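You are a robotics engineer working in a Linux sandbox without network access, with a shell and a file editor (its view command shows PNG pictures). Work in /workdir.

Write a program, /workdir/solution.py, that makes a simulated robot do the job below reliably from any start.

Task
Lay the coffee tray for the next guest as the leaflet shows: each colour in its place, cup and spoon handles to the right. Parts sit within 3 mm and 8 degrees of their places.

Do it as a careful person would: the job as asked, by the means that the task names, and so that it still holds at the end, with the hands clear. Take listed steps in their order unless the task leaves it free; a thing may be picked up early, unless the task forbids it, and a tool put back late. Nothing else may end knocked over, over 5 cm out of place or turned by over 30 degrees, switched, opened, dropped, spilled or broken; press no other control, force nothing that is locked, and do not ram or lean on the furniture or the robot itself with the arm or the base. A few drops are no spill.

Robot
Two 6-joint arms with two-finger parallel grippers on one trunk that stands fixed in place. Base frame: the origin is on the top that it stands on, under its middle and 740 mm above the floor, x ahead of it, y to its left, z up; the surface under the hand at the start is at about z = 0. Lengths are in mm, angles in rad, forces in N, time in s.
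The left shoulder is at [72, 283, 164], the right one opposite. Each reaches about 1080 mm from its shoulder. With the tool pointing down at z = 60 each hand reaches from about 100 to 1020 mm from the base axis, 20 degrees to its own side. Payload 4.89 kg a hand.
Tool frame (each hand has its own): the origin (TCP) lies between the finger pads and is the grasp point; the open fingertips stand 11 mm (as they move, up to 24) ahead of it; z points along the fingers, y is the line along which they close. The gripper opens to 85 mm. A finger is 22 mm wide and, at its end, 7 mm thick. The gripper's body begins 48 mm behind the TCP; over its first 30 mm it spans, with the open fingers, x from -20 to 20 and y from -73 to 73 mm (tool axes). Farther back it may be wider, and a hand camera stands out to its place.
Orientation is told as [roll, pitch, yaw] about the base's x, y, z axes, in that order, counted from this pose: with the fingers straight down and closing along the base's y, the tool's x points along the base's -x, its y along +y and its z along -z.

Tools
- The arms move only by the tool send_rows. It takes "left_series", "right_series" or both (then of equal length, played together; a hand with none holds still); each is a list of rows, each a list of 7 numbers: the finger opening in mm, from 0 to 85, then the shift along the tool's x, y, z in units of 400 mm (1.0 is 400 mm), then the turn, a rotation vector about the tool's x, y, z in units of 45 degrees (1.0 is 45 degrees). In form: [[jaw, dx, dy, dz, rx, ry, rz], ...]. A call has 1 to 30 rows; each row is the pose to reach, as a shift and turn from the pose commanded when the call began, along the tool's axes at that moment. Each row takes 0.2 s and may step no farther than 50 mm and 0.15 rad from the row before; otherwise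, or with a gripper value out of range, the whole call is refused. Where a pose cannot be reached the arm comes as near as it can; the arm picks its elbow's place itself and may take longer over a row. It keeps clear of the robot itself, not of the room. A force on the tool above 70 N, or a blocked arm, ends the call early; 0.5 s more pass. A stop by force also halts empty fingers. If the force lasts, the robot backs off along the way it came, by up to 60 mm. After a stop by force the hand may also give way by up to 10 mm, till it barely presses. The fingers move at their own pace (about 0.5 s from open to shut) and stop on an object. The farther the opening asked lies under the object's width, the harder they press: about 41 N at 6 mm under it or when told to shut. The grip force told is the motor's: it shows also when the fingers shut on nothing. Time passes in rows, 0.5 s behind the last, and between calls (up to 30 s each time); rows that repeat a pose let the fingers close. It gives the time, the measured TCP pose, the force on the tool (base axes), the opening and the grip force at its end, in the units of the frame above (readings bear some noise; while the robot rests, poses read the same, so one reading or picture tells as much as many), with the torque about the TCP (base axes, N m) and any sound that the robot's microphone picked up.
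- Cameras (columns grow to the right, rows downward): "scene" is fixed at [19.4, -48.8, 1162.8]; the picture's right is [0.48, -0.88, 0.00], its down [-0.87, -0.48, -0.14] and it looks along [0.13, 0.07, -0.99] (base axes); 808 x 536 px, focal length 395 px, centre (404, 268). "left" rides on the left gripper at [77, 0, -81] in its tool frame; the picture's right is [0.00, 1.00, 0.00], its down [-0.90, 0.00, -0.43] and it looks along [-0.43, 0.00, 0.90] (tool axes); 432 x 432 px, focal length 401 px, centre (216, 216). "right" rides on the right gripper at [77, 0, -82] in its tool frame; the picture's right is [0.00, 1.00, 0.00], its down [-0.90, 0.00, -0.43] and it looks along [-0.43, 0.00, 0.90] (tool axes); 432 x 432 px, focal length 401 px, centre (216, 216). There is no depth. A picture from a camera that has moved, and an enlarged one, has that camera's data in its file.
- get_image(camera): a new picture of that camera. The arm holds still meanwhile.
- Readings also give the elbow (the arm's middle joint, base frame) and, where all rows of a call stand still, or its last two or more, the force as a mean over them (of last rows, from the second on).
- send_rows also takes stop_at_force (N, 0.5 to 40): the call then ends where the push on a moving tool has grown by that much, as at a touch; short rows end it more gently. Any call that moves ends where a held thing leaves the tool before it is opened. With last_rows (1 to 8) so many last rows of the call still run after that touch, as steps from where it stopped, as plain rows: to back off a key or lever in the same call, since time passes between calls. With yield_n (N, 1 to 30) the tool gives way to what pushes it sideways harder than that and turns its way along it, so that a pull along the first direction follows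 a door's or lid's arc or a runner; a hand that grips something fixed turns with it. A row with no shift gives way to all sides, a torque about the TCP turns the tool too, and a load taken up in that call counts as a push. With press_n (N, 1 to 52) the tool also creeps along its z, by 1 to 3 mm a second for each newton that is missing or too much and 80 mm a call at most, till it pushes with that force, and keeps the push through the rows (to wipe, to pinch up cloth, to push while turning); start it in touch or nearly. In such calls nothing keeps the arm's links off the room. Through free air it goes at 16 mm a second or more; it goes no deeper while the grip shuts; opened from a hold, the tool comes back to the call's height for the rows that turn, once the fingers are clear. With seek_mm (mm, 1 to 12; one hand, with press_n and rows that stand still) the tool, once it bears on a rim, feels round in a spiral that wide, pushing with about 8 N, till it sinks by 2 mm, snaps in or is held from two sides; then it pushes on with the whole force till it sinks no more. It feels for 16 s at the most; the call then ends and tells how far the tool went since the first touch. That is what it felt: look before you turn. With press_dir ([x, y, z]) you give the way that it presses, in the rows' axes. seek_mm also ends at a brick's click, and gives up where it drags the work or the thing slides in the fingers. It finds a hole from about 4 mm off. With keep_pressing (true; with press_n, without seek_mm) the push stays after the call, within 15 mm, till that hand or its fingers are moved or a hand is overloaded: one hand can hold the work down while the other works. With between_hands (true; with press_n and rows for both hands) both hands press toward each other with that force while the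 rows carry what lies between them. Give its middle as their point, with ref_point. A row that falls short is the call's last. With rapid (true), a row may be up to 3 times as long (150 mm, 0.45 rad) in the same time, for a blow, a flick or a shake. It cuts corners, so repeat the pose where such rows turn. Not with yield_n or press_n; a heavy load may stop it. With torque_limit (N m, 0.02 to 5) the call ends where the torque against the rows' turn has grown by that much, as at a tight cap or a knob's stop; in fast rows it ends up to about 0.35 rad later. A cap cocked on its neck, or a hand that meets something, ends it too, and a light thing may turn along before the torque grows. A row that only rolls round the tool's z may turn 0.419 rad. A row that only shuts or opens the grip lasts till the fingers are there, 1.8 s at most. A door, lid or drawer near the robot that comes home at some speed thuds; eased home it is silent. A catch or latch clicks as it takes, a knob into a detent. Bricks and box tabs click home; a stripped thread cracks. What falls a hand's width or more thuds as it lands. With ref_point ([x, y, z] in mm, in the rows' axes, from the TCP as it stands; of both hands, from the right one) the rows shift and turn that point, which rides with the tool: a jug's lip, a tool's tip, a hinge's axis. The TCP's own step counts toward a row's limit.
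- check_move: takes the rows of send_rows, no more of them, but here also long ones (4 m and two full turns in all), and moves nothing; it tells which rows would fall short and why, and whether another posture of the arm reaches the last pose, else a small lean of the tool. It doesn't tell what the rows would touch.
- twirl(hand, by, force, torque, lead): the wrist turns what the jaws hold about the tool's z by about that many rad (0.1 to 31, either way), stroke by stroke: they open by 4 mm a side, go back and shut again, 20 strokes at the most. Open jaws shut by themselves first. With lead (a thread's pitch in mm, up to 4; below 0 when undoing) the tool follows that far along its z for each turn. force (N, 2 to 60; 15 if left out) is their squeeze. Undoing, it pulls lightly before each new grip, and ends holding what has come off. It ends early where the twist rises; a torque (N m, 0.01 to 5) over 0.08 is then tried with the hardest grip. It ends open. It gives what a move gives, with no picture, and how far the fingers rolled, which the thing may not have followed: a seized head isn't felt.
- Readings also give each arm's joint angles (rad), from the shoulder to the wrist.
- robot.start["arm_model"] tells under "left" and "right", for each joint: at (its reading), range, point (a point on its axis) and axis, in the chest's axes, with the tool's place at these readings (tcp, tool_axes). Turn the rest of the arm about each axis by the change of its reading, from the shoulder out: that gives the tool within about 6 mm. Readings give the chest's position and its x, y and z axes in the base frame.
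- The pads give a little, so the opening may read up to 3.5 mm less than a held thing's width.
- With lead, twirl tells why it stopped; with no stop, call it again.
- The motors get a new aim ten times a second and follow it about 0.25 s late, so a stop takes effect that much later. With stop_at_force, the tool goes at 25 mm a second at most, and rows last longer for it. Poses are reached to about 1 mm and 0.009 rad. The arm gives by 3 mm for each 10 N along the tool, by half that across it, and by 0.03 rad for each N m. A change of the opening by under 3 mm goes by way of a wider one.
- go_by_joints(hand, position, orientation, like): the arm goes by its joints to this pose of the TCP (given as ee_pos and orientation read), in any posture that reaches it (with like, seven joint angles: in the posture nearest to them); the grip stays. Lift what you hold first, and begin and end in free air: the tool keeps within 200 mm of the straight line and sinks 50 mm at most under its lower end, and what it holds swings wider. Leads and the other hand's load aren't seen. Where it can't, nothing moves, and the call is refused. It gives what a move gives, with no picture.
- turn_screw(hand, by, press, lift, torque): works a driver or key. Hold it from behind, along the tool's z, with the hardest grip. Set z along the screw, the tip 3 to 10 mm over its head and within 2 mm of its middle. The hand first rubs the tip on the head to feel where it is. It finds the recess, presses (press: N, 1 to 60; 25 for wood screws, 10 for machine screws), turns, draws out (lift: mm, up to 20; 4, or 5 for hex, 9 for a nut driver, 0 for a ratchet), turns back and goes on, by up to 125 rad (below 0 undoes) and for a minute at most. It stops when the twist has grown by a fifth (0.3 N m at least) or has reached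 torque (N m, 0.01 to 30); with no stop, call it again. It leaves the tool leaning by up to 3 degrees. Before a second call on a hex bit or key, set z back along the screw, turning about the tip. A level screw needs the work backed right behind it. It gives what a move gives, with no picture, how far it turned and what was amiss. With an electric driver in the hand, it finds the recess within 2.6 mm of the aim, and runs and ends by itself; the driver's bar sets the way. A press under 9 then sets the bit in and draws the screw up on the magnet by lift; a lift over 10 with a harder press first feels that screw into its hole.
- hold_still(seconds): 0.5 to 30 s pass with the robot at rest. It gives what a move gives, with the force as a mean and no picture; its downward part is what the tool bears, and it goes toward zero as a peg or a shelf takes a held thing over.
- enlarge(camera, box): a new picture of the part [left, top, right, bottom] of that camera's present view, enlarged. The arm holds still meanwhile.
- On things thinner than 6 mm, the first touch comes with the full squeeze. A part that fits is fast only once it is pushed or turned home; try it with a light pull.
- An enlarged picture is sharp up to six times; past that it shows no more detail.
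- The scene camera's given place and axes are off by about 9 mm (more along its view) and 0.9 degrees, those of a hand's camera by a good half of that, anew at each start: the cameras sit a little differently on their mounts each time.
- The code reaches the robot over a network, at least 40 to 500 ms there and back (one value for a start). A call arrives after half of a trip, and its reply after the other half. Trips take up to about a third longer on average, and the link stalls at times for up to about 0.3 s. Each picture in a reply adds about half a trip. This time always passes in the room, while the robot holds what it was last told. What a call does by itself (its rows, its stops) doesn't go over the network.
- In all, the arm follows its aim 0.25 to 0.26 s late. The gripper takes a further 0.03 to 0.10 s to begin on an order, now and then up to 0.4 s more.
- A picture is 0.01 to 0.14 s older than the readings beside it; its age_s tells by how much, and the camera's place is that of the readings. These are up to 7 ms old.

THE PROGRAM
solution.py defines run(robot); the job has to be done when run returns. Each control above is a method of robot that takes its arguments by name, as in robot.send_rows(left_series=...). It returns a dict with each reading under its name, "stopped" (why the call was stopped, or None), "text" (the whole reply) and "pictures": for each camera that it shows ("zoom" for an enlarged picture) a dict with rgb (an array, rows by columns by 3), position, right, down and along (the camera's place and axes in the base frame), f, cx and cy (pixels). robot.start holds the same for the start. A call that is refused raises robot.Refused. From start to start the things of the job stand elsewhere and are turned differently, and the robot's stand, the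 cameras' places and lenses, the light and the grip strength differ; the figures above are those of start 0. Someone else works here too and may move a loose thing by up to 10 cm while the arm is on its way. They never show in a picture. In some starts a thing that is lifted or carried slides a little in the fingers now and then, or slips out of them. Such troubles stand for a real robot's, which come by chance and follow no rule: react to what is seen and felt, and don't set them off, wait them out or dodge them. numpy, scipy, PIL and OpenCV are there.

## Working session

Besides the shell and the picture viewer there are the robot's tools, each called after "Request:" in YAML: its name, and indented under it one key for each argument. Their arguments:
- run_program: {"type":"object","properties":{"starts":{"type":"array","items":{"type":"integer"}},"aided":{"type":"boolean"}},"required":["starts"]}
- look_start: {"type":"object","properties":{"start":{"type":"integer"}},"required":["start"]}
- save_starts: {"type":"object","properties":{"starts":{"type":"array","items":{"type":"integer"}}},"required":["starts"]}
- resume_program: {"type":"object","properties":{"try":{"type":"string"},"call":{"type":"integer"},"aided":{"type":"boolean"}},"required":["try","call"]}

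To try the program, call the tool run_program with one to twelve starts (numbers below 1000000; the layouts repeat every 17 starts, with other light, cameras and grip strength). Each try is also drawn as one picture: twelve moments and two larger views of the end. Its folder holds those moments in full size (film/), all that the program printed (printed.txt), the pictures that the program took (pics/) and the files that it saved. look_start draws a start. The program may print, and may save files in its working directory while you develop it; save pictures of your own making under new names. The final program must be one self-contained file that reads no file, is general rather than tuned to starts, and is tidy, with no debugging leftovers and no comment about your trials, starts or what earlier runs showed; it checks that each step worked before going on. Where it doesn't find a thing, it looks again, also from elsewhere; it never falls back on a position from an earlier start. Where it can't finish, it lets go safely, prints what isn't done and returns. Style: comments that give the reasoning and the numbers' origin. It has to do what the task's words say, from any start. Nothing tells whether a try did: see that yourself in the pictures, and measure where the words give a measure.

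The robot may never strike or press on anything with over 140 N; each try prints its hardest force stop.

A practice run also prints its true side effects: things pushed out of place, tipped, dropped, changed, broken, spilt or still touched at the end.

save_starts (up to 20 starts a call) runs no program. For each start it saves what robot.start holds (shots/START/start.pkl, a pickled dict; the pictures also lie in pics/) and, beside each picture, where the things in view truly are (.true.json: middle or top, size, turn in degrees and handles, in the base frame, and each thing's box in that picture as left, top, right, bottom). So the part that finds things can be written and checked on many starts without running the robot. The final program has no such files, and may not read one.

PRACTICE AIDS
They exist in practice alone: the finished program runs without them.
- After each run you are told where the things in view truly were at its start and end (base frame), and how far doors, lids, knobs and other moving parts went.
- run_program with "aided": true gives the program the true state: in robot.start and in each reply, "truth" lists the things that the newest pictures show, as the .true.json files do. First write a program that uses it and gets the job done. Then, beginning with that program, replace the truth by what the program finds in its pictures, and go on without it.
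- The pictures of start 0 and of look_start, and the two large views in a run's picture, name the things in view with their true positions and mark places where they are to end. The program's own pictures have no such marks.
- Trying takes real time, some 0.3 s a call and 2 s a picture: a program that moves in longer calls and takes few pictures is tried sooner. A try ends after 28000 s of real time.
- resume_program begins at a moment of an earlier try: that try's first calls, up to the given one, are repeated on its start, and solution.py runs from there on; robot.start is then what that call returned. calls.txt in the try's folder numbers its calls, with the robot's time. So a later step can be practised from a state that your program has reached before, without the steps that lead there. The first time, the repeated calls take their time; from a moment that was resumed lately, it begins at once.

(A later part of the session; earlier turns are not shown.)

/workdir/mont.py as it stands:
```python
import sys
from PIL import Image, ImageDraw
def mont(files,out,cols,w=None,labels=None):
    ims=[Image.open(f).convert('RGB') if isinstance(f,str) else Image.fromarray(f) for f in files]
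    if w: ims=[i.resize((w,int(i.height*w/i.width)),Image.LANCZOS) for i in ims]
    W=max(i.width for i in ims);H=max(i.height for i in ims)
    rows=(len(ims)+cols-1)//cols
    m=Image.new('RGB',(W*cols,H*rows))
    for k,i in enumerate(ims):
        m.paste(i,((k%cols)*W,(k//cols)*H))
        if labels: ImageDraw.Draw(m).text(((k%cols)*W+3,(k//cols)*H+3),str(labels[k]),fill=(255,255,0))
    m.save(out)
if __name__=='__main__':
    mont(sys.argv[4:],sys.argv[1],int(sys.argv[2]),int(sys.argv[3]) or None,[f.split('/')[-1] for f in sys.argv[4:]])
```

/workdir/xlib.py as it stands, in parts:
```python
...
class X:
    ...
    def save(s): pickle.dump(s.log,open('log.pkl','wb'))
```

View /workdir/v/a.png

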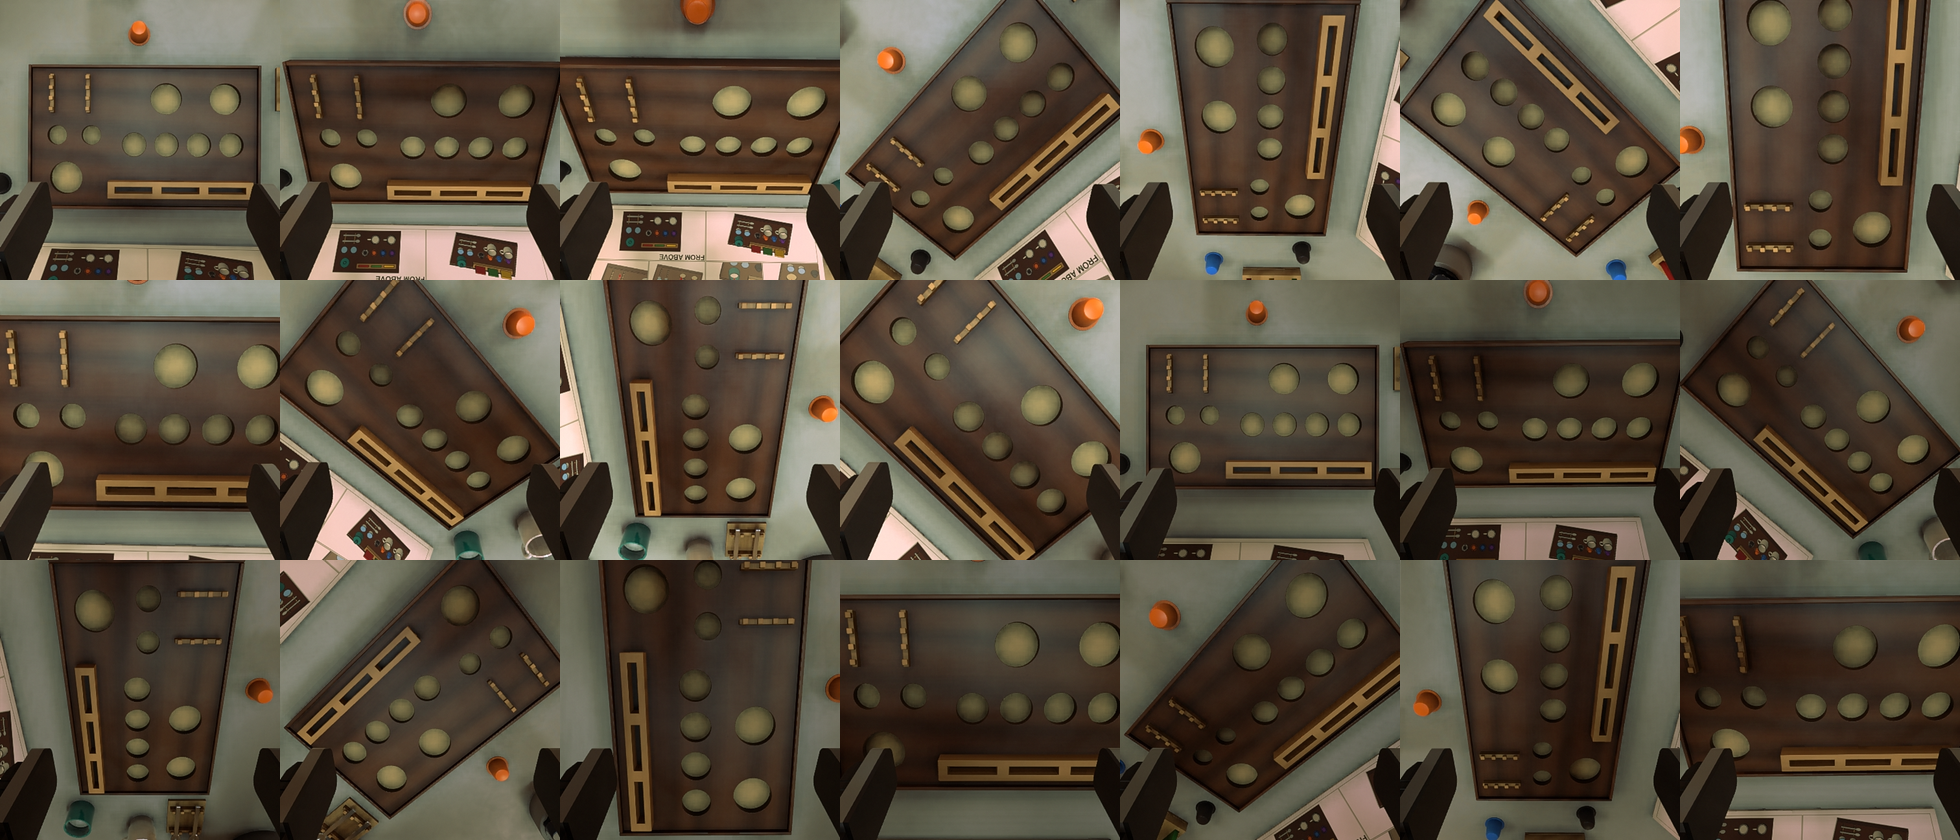

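View /workdir/v/b.png

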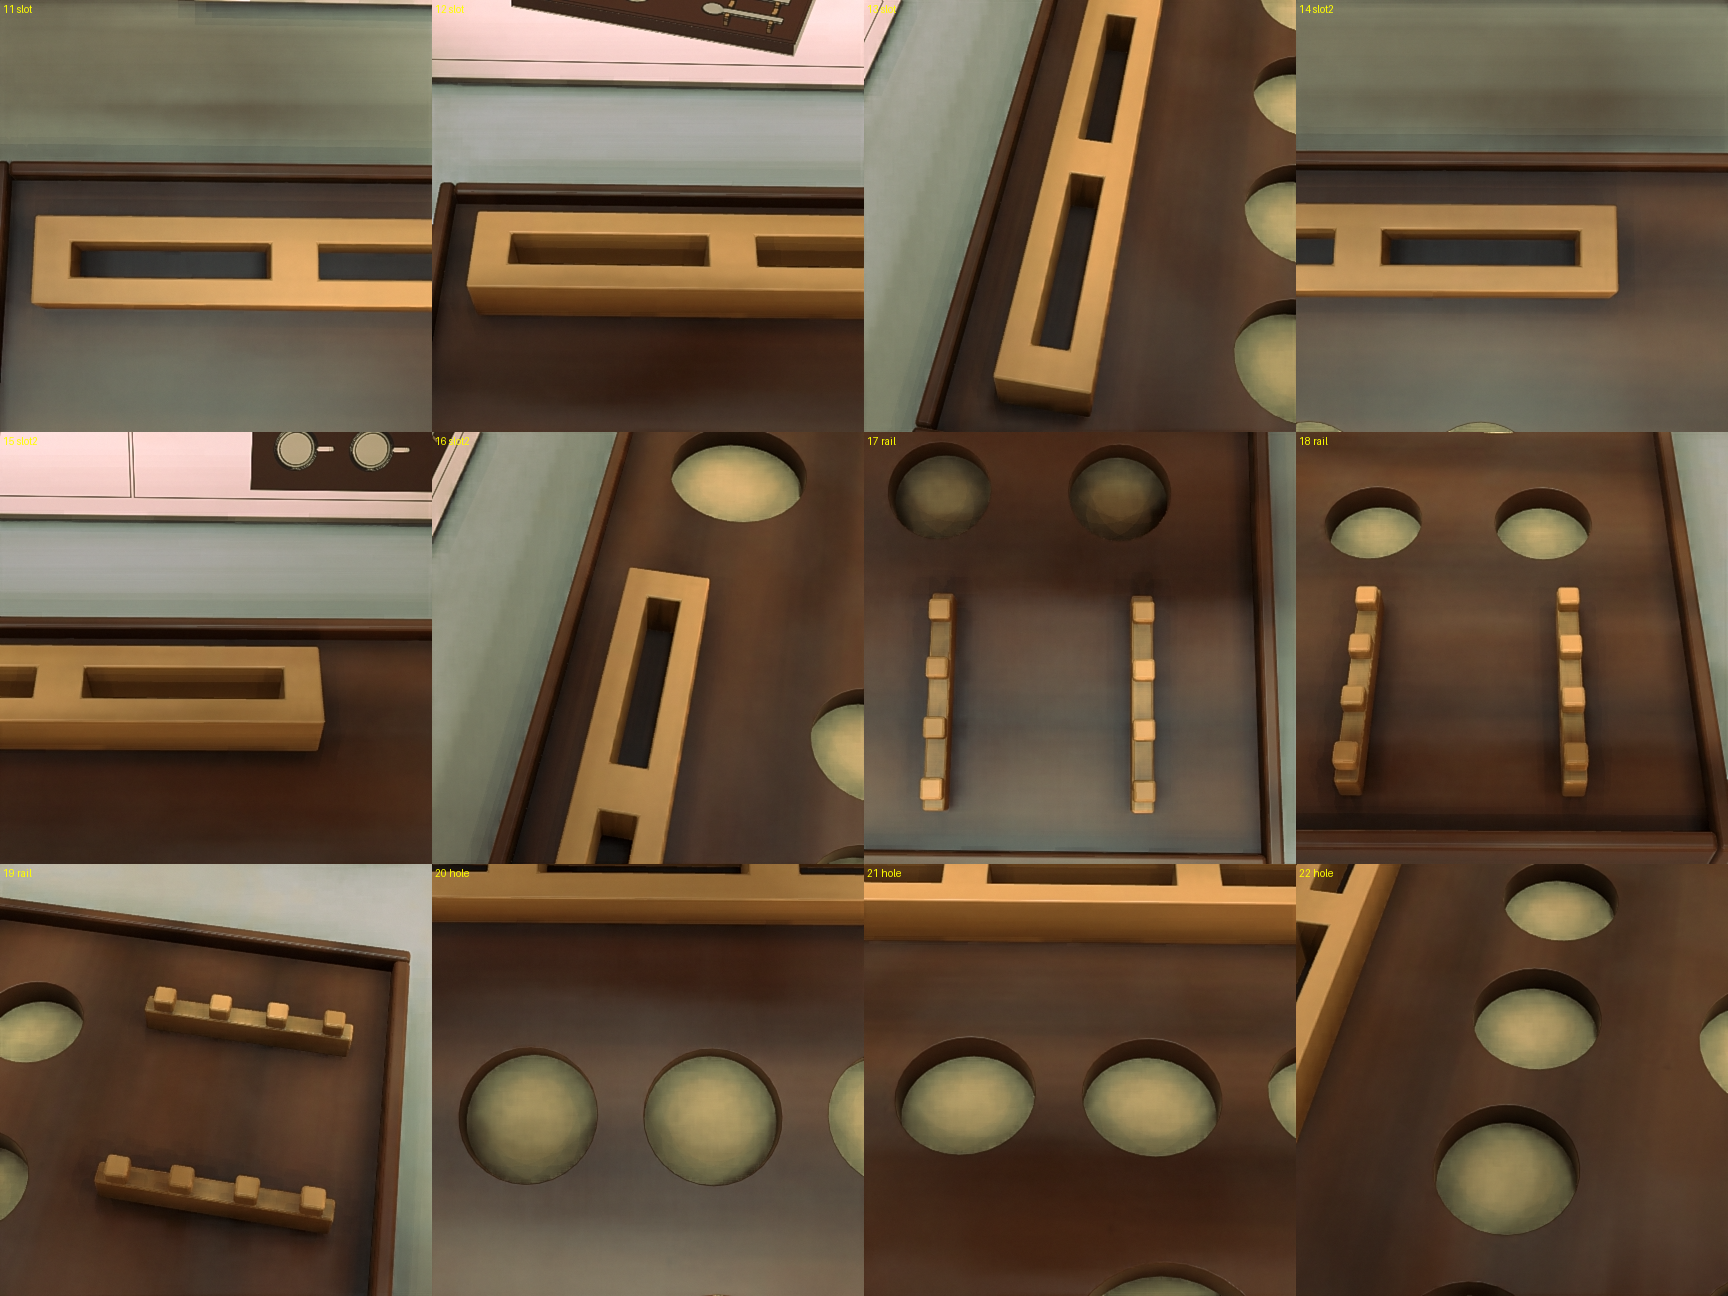

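View /workdir/v/c.png

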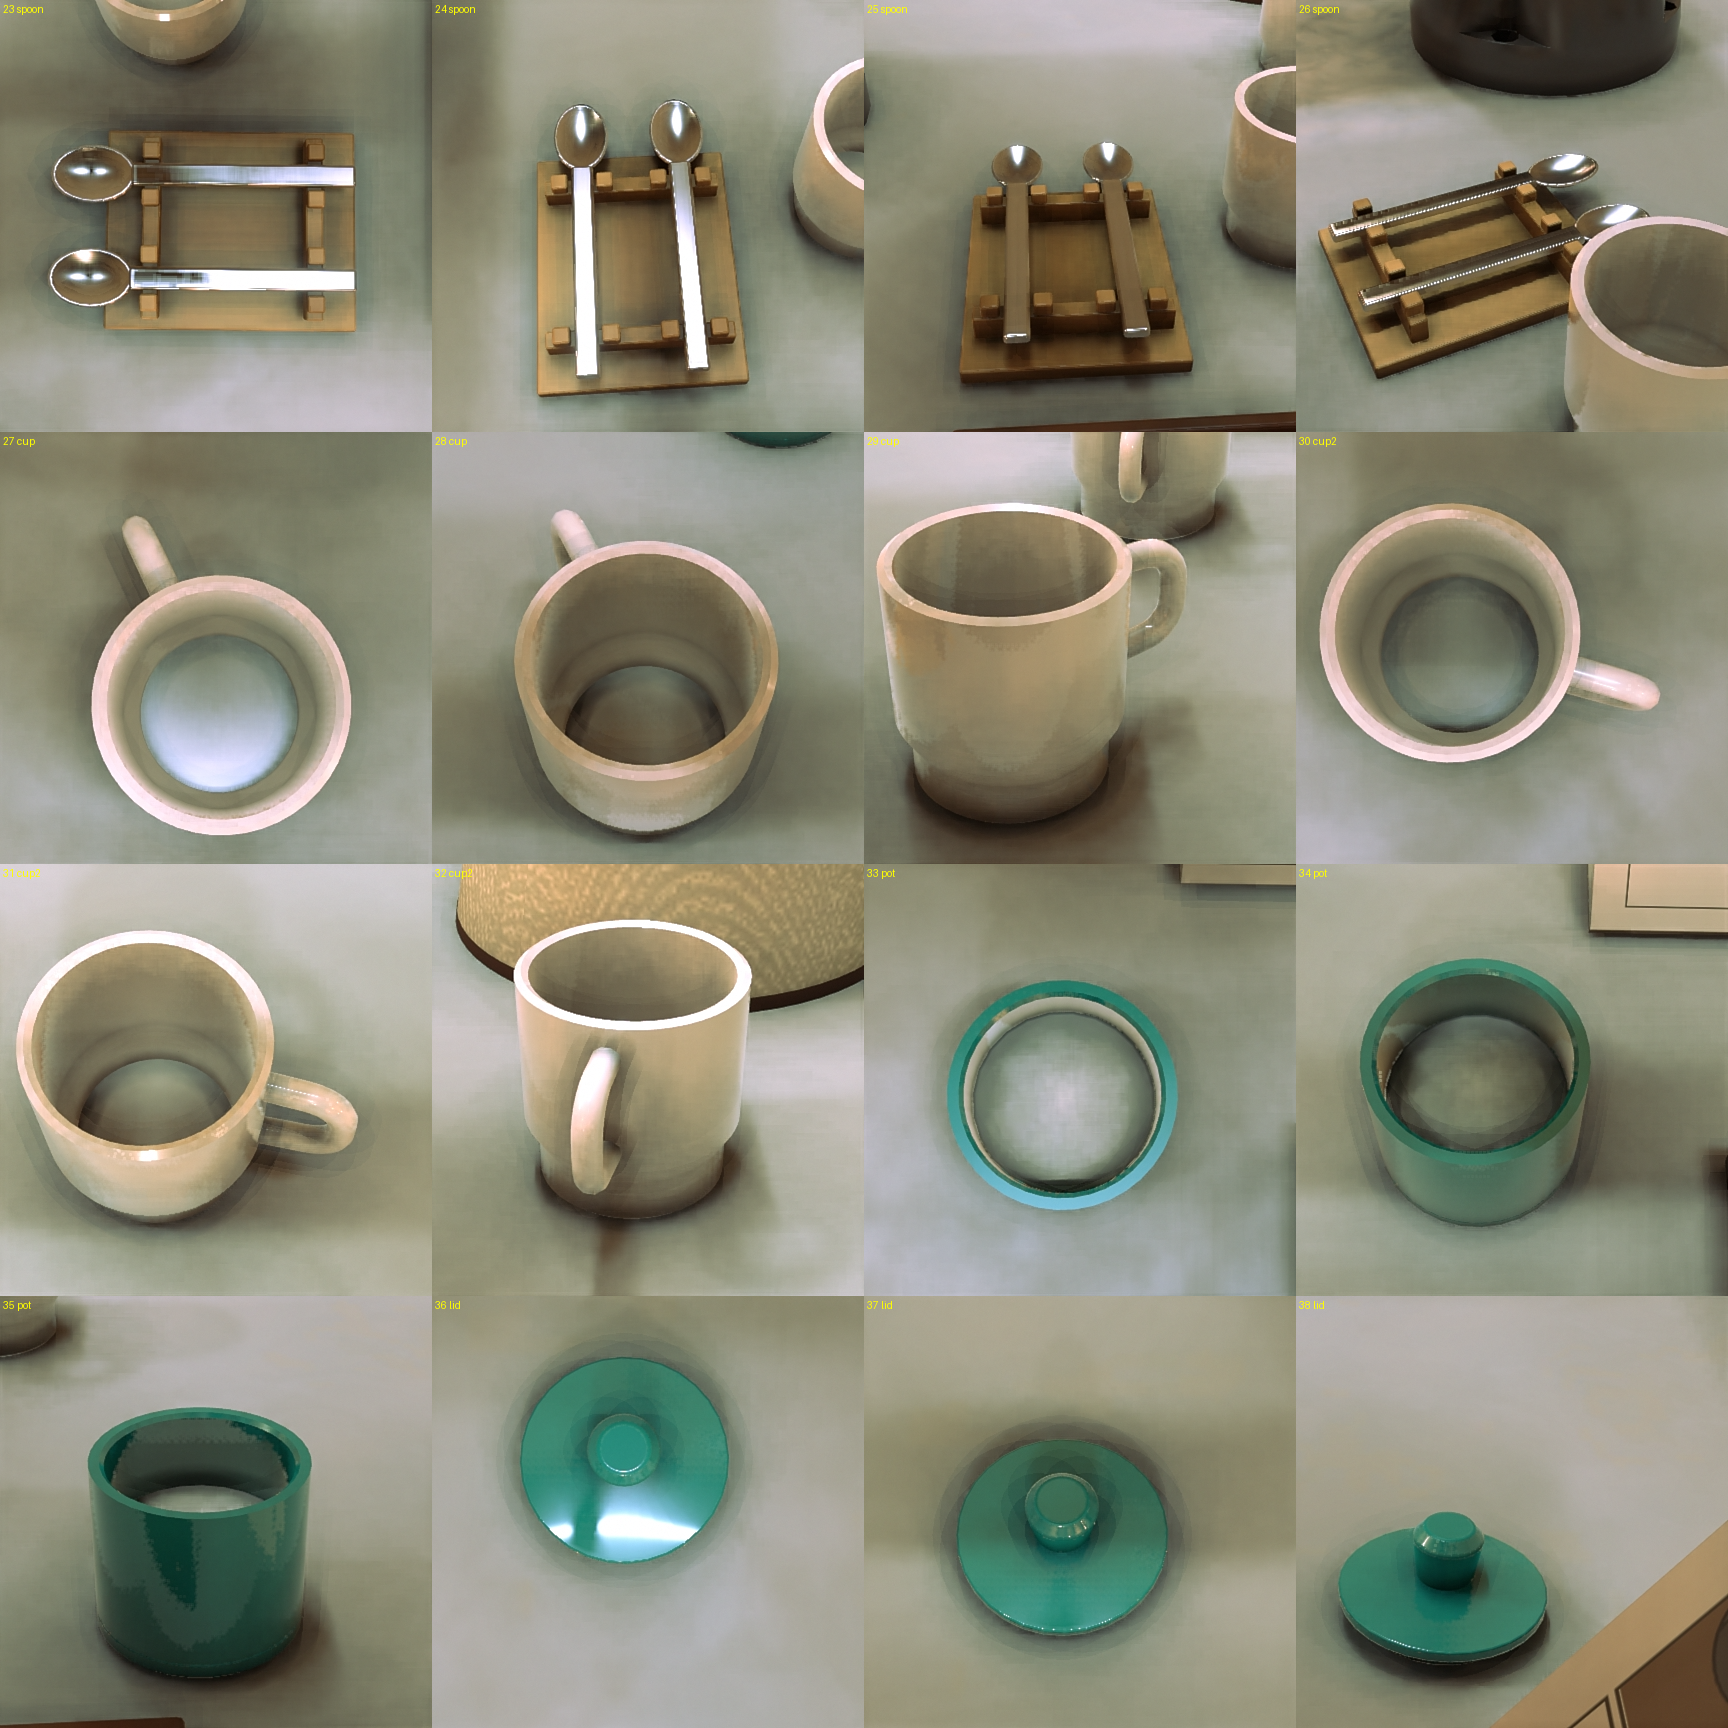

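View /workdir/v/d.png

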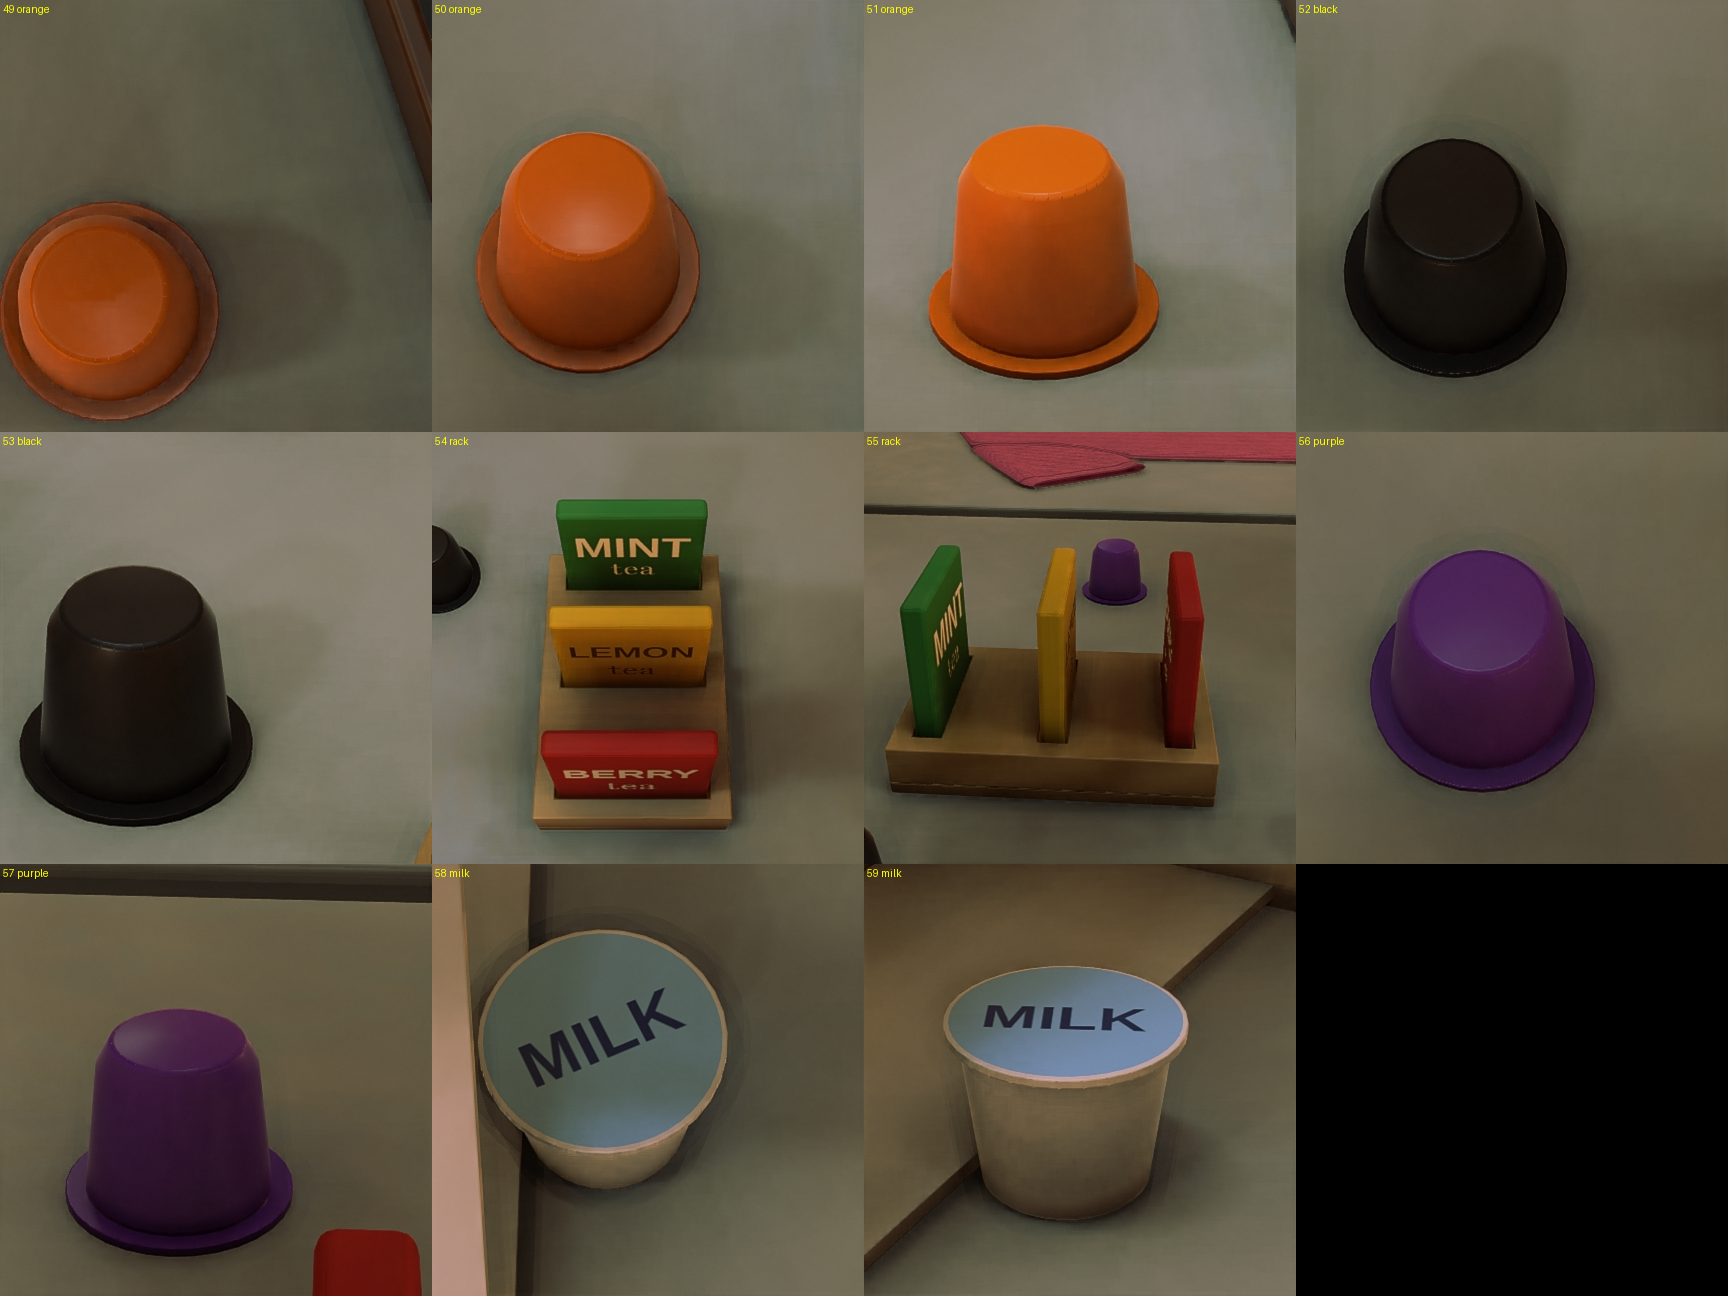

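```bash
cd /workdir; cat > vis.py <<'E'
import numpy as np, cv2, pickle
from scipy.spatial.transform import Rotation as Rot
from scipy.optimize import least_squares
from scipy import ndimage as ndi
def cam(p,c=None):
    A=np.array([p['right'],p['down'],p['along']]).T; u,_,vt=np.linalg.svd(A); A=u@vt
    o=np.array(p['position'],float)
    if c is not None:
        o=o+A@c[:3]; A=A@Rot.from_rotvec(c[3:6]).as_matrix()
    return o,A
def proj(p,P,c=None,fs=1,k1=0):
    o,A=cam(p,c); q=(P-o)@A; n=q[...,:2]/q[...,2:]
    n=n*(1+k1*(n**2).sum(-1,keepdims=True))
    return n*p['f']*fs+[p['cx']-.5,p['cy']-.5]
def ortho(p,x0,x1,y0,y1,z,s,c=None):
    X,Y=np.meshgrid(np.arange(x1,x0,-1/s),np.arange(y1,y0,-1/s),indexing='ij')
    uv=proj(p,np.stack([X,Y,X*0+z],-1),c).astype(np.float32)
    return cv2.remap(p['rgb'],uv[...,0],uv[...,1],cv2.INTER_CUBIC)
def edges(img,uv,nrm,w,sign=None):
    t=np.arange(-w,w+.01,.5)
    pts=(uv[:,None]+nrm[:,None]*t[None,:,None]).astype(np.float32)
    s=cv2.remap(img,pts[...,0],pts[...,1],cv2.INTER_LINEAR,borderMode=cv2.BORDER_REPLICATE)
    g=ndi.gaussian_filter1d(s,1.6,axis=1,order=1)
    m=np.linalg.norm(g,axis=-1) if sign is None else g.mean(-1)*sign
    k=m[:,1:-1].argmax(1)+1; i=np.arange(len(k))
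    a,b,c=m[i,k-1],m[i,k],m[i,k+1]
    d=np.clip(.5*(a-c)/np.minimum(a-2*b+c,-1e-6),-1,1)
    return t[k]+d*.5,b
E
python3 -c "
from vis import *
from mont import mont
L=pickle.load(open('runs/005_start6/log.pkl','rb'))
im=ortho(L[0],306-125,306+125,40-195,40+195,15,4)
for k in range(-180,181,20):
    cv2.line(im,(int((195-k)*4),0),(int((195-k)*4),12),(255,255,0)); cv2.putText(im,str(k),(int((195-k)*4)-10,25),0,.4,(255,255,0))
for k in range(-120,121,20):
    cv2.line(im,(0,int((125-k)*4)),(12,int((125-k)*4)),(255,255,0)); cv2.putText(im,str(k),(14,int((125-k)*4)+4),0,.4,(255,255,0))
mont([im],'v/a.png',1)
"
```

```text
(no output)
```

View /workdir/v/a.png

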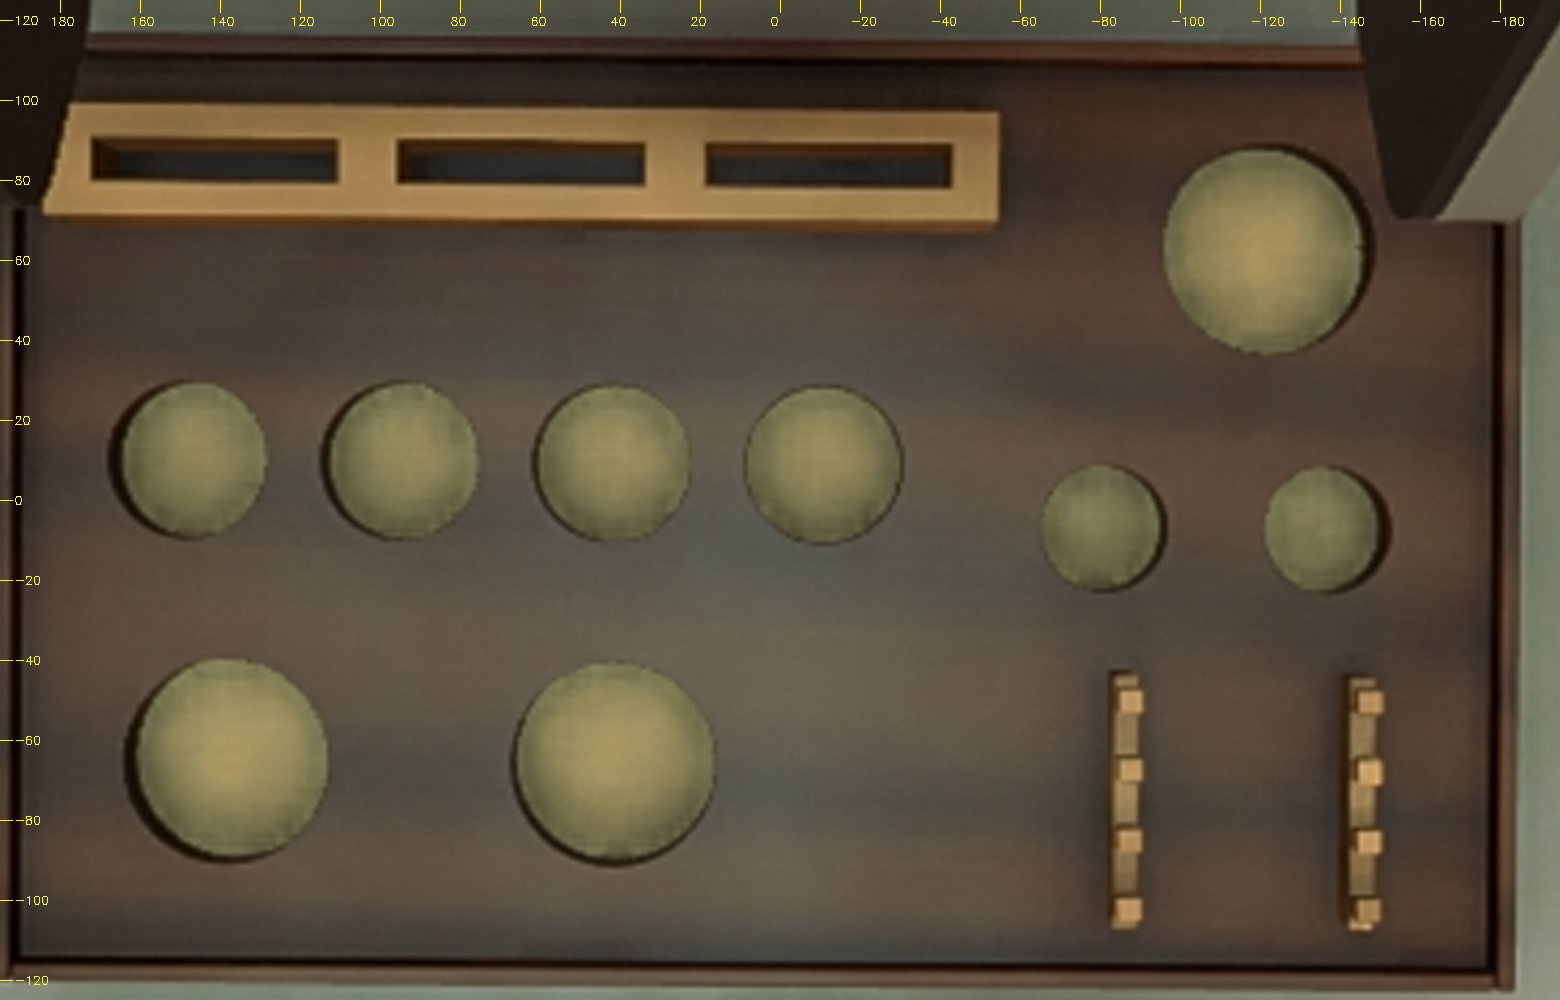

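```bash
cd /workdir; cat > ba.py <<'E'
from vis import *
from mont import mont
L=pickle.load(open('runs/005_start6/log.pkl','rb'))
V=[p for p in L if p['tag'] in('cal','slot','slot2','rail','hole')]
for p in V: p['f32']=p['rgb'].astype(np.float32)
holes=np.array([[12,142,20],[12,89,20],[12,36,20],[12,-17,20],[-4,-86,16],[-4,-142,16],[-62,133,25.5],[-62,36,25.5],[65,-128,26.5]],float)
x0=np.r_[np.zeros(12),1,0,15,5,holes.ravel(),84,128,55,-18,29,5.3,37,13.5,0]
ang=np.arange(24)*np.pi/12
def model(x,p,sel=None):
    c=x[:6] if p['hand']=='left' else x[6:12]
    c=np.r_[c[:3],c[3:]/400]
    zt,zf=x[14:16]; H=x[16:43].reshape(9,3); sx,y1,y2,y3,hl,hw,zs,ow,bias=x[43:]
    o,A=cam(p,c); o=o-[306,40,0]
    P=[];N=[];K=[]
    for cx,cy,r in H:
        d=np.c_[np.cos(ang),np.sin(ang),0*ang]
        toward=(o[:2]-[cx,cy])@d[:,:2].T
        z=np.where(toward>0,zt,zf)
        P.append(np.c_[cx+r*d[:,0],cy+r*d[:,1],z]);N.append(d)
        shift=np.linalg.norm(o[:2]-[cx,cy])/o[2]*(zt-zf)
        K.append(np.abs(toward)/np.linalg.norm(o[:2]-[cx,cy])>shift/r/2+0.15)
    for sy in(y1,y2,y3):
        for s in(-1,1):
            t=np.linspace(-.85,.85,6)
            P.append(np.c_[0*t+sx+s*hw,sy+t*hl,0*t+zs]);N.append(np.tile([-s,0,0],(6,1)));K.append(t<9)
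            t=np.array([-.4,.4])
            P.append(np.c_[sx+t*hw,0*t+sy+s*hl,0*t+zs]);N.append(np.tile([0,-s,0],(2,1)));K.append(t<9)
    P=np.vstack(P)+[306,40,0];N=np.vstack(N);K=np.concatenate(K)
    uv=proj(p,P,c,x[12],x[13]); T=np.cross(N,[0,0,1]); tv=proj(p,P+T*.1,c,x[12],x[13])-uv; nv=proj(p,P+N*.1,c,x[12],x[13])-uv
    n=np.c_[tv[:,1],-tv[:,0]];n/=np.linalg.norm(n,axis=1,keepdims=True);n*=np.sign((n*nv).sum(1))[:,None]
    return uv,n,K
def solve(x,ws,free):
  for w in ws:
    obs=[]
    for p in V:
        if w>3 and p['tag']!='cal': continue
        uv,n,K=model(x,p); z=p['f']/400.9
        d,m=edges(p['f32'],uv,n,w*z,-1)
        ok=K&(uv>3).all(1)&(uv<428).all(1)&(m>2)
        if z<1.1: ok&=~((uv[:,1]>275)&(abs(uv[:,0]-216)>130))
        obs.append((p,ok,uv+n*d[:,None],n,z))
    def res(y):
        xx=x.copy();xx[free]=y
        return np.concatenate([(((model(xx,p)[0]-q)*n).sum(1)+xx[-1])[ok]/z for p,ok,q,n,z in obs])
    r=least_squares(res,x[free],loss='cauchy',f_scale=max(w/6,.3),max_nfev=12);x[free]=r.x
    print(w,np.median(abs(r.fun)),len(r.fun))
  return x,obs
np.set_printoptions(precision=2,suppress=True,linewidth=150)
x=x0.copy()
x,obs=solve(x,[14,8,5],np.r_[0:12,14,15])
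x,obs=solve(x,[4,3,2],np.r_[0:12,14:50,51])
print(x[:12],x[12:16],'\n',x[16:43].reshape(9,3),x[43:])
x,obs=solve(x,[2],np.r_[0:50,51])
print(x[:12],x[12:14]*1000,x[14:16],'\n',x[16:43].reshape(9,3),x[43:])
for p,ok,q,n,z in obs:
    e=((model(x,p)[0]-q)*n).sum(1)[ok]; s=np.linalg.lstsq(n[ok][abs(e)<1.5],e[abs(e)<1.5],rcond=None)[0]
    print(p['tag'],ok.sum(),round(np.median(abs(e)),2),s,end='; ')
np.save('ba.npy',x)
E
time python3 ba.py
```

```text
14 0.7098541141701429 4310
8 0.5376351764737621 4308
5 0.5097998664275396 4257
4 0.17469917588504671 4224
3 0.16915849276780537 4763
2 0.17169220188832346 4735
[-4.03  3.96  5.1   0.59 -1.71 -3.13 -5.98  2.16  7.58  0.2  -1.84  1.04] [ 1.    0.   17.66  9.21] 
 [[  12.13  139.57   19.09]
 [  12.08   87.58   19.09]
 [  12.09   35.59   19.08]
 [  12.07  -16.38   19.06]
 [  -3.01  -85.41   15.27]
 [  -3.04 -140.4    15.29]
 [ -61.88  129.62   24.8 ]
 [ -61.96   34.69   24.78]
 [  66.   -125.39   25.67]] [ 81.97 127.51  55.54 -16.46  29.16   5.32  36.04  13.5    0.11]
2 0.1727700935135578 4733
[-4.01  3.99  5.3   0.63 -1.73 -3.09 -5.97  2.23  7.77  0.29 -1.85  1.08] [998.94   2.89] [17.67  9.21] 
 [[  12.14  139.57   19.08]
 [  12.09   87.6    19.09]
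 [  12.1    35.6    19.08]
 [  12.07  -16.38   19.06]
 [  -3.01  -85.43   15.27]
 [  -3.05 -140.4    15.28]
 [ -61.86  129.62   24.78]
 [ -61.98   34.71   24.78]
 [  65.98 -125.4    25.66]] [ 81.97 127.5   55.54 -16.47  29.16   5.32  36.05  13.5    0.11]
cal 220 0.18 [-0.02 -0.23]; cal 208 0.22 [ 0.04 -0.17]; cal 210 0.11 [0.02 0.03]; cal 199 0.17 [-0.17  0.16]; cal 212 0.16 [-0.14 -0.03]; cal 215 0.15 [0.04 0.16]; cal 174 0.13 [-0.04 -0.03]; cal 202 0.31 [-0.28 -0.39]; cal 212 0.19 [ 0.12 -0.13]; cal 200 0.22 [0.29 0.1 ]; cal 209 0.15 [-0.    0.13]; slot 24 0.2 [0.59 0.09]; slot 24 0.49 [0.1  0.53]; slot 59 0.61 [-0.76  0.13]; slot2 25 0.29 [ 0.13 -0.37]; slot2 20 0.25 [-0.51  0.2 ]; slot2 48 0.17 [-0.   -0.04]; rail 20 0.26 [ 0.53 -0.35]; rail 36 0.27 [-0.22 -0.22]; rail 20 0.84 [0.7  0.73]; hole 57 0.31 [ 0.43 -0.11]; hole 63 0.22 [ 0.01 -0.14]; hole 72 0.47 [0.91 0.46]; cal 222 0.33 [0.14 0.4 ]; cal 209 0.28 [ 0.11 -0.31]; cal 196 0.19 [0.05 0.3 ]; cal 196 0.22 [-0.25 -0.27]; cal 208 0.3 [-0.33 -0.31]; cal 187 0.14 [-0.08  0.11]; cal 189 0.19 [-0.05 -0.01]; cal 197 0.15 [0.04 0.01]; cal 206 0.17 [0.2  0.03]; cal 194 0.15 [0.12 0.08]; 
real	1m16.244s
user	1m19.533s
sys	0m0.944s
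```

```bash
cd /workdir; cat > prof.py <<'E'
from vis import *
from mont import mont
np.set_printoptions(precision=2,suppress=True,linewidth=150)
L=pickle.load(open('runs/005_start6/log.pkl','rb')); x=np.load('ba.npy')
C={'left':np.r_[x[:3],x[3:6]/400],'right':np.r_[x[6:9],x[9:12]/400]}
def side(i,ctr,half,z0,z1,s=8,d=None):
    # resample the picture on the vertical plane through ctr that faces the camera
    p=L[i];c=C[p['hand']];o,A=cam(p,c)
    if d is None: v=np.array(ctr)-o[:2];v/=np.linalg.norm(v);d=np.array([v[1],-v[0]])
    U,Z=np.meshgrid(np.arange(-half,half,1/s),np.arange(z1,z0,-1/s))
    uv=proj(p,np.stack([ctr[0]+U*d[0],ctr[1]+U*d[1],Z],-1),c).astype(np.float32)
    im=cv2.remap(p['rgb'],uv[...,0],uv[...,1],cv2.INTER_CUBIC)
    return im
def fit(idx,xy,circles):
    ang=np.arange(48)*np.pi/24; d=np.c_[np.cos(ang),np.sin(ang)]
    y=np.r_[xy,np.array([c[:2] for c in circles]).ravel()]
    def mod(y,p):
        c=C[p['hand']];o,A=cam(p,c);U=[];N=[];K=[]
        for k,cc in enumerate(circles):
            r,z=y[2+2*k:4+2*k];P=np.c_[y[:2]+r*d,0*ang+z]
            uv=proj(p,P,c);tv=np.roll(uv,-1,0)-np.roll(uv,1,0);n=np.c_[tv[:,1],-tv[:,0]];n/=np.linalg.norm(n,axis=1,keepdims=True)
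            v=o[:2]-y[:2];t=d@v/np.linalg.norm(v)
            U.append(uv);N.append(n);K.append((t>=cc[2])&(t<=cc[3]))
        return np.vstack(U),np.vstack(N),np.concatenate(K)
    for w in(8,5,4,3):
        obs=[]
        for i in idx:
            p=L[i];uv,n,K=mod(y,p);e,m=edges(p['rgb'].astype(np.float32),uv,n,w);obs.append((p,K&(m>1.5),uv+n*e[:,None],n))
        r=least_squares(lambda y:np.concatenate([((mod(y,p)[0]-q)*n).sum(1)[K] for p,K,q,n in obs]),y,loss='cauchy',f_scale=w/5);y=r.x
    print(L[idx[0]]['tag'],y[:2],y[2:].reshape(-1,2).tolist().__repr__()[:0],y[2:],np.median(abs(r.fun)))
    out=[]
    for i in idx:
        im=cv2.resize(L[i]['rgb'],None,fx=1,fy=1);uv,n,K=mod(y,L[i])
        for q in uv[K]: cv2.circle(im,(int(q[0]+.5),int(q[1]+.5)),1,(255,255,0),-1)
        out.append(im[::-1,::-1].copy())
    return out
ims=[]
ims+=fit([49,50,51],[134,31],[(18.5,0,.3,1),(10.5,29,-1,1),(15.2,1.5,.3,1)])[1:]
ims+=fit([52,53],[385,-200],[(18.5,0,.3,1),(10.5,29,-1,1)])[:0]
ims+=fit([58,59],[581,-219],[(19,28.5,-1,0),(13,0,.6,1),(18,28.5,0,1)])
ims+=fit([27,28,29],[321,330],[(27,56,-1,0.),(24,56,0,1),(23.5,0,.5,1)])[1:]
ims+=fit([30,31,32],[358,452],[(27,56,-1,0.),(24,56,0,1),(23.5,0,.5,1)])[:0]
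ims+=fit([33,34,35],[428,286],[(25,44,-1,0),(22,44,0,1),(25,0,.5,1)])[1:]
ims+=fit([36,37,38],[556,364],[(25.5,8,-1,0),(25.5,6,.2,1),(5.5,27,-1,1),(8.5,23,.2,1)])
ims+=[side(38,[556,364],35,-15,40,6)]
mont(ims,'v/a.png',4,400)
E
python3 prof.py
```

```text
orange [133.81  30.83]  [18.43 -0.47 10.15 27.62 15.49  1.27] 0.7054668632367314
black [ 384.89 -200.62]  [18.53  0.37 10.16 28.33] 0.6322894985502869
milk [ 581.02 -218.99]  [18.59 28.66 12.98 -0.22 18.74 28.46] 0.28796466219169387
cup [319.56 329.32]  [28.33 54.57 24.08 55.91 20.66 -4.72] 1.1687198079302514
cup2 [358.47 452.97]  [26.64 58.33 23.78 56.26 22.95  1.99] 1.075809264704989
pot [427.61 285.84]  [24.93 43.31 22.33 43.33 23.75 -2.38] 0.17411436249918855
lid [556.01 363.5 ]  [25.37  8.75 24.97  5.85  5.8  26.51  8.39 23.89] 0.7359505802417938
```

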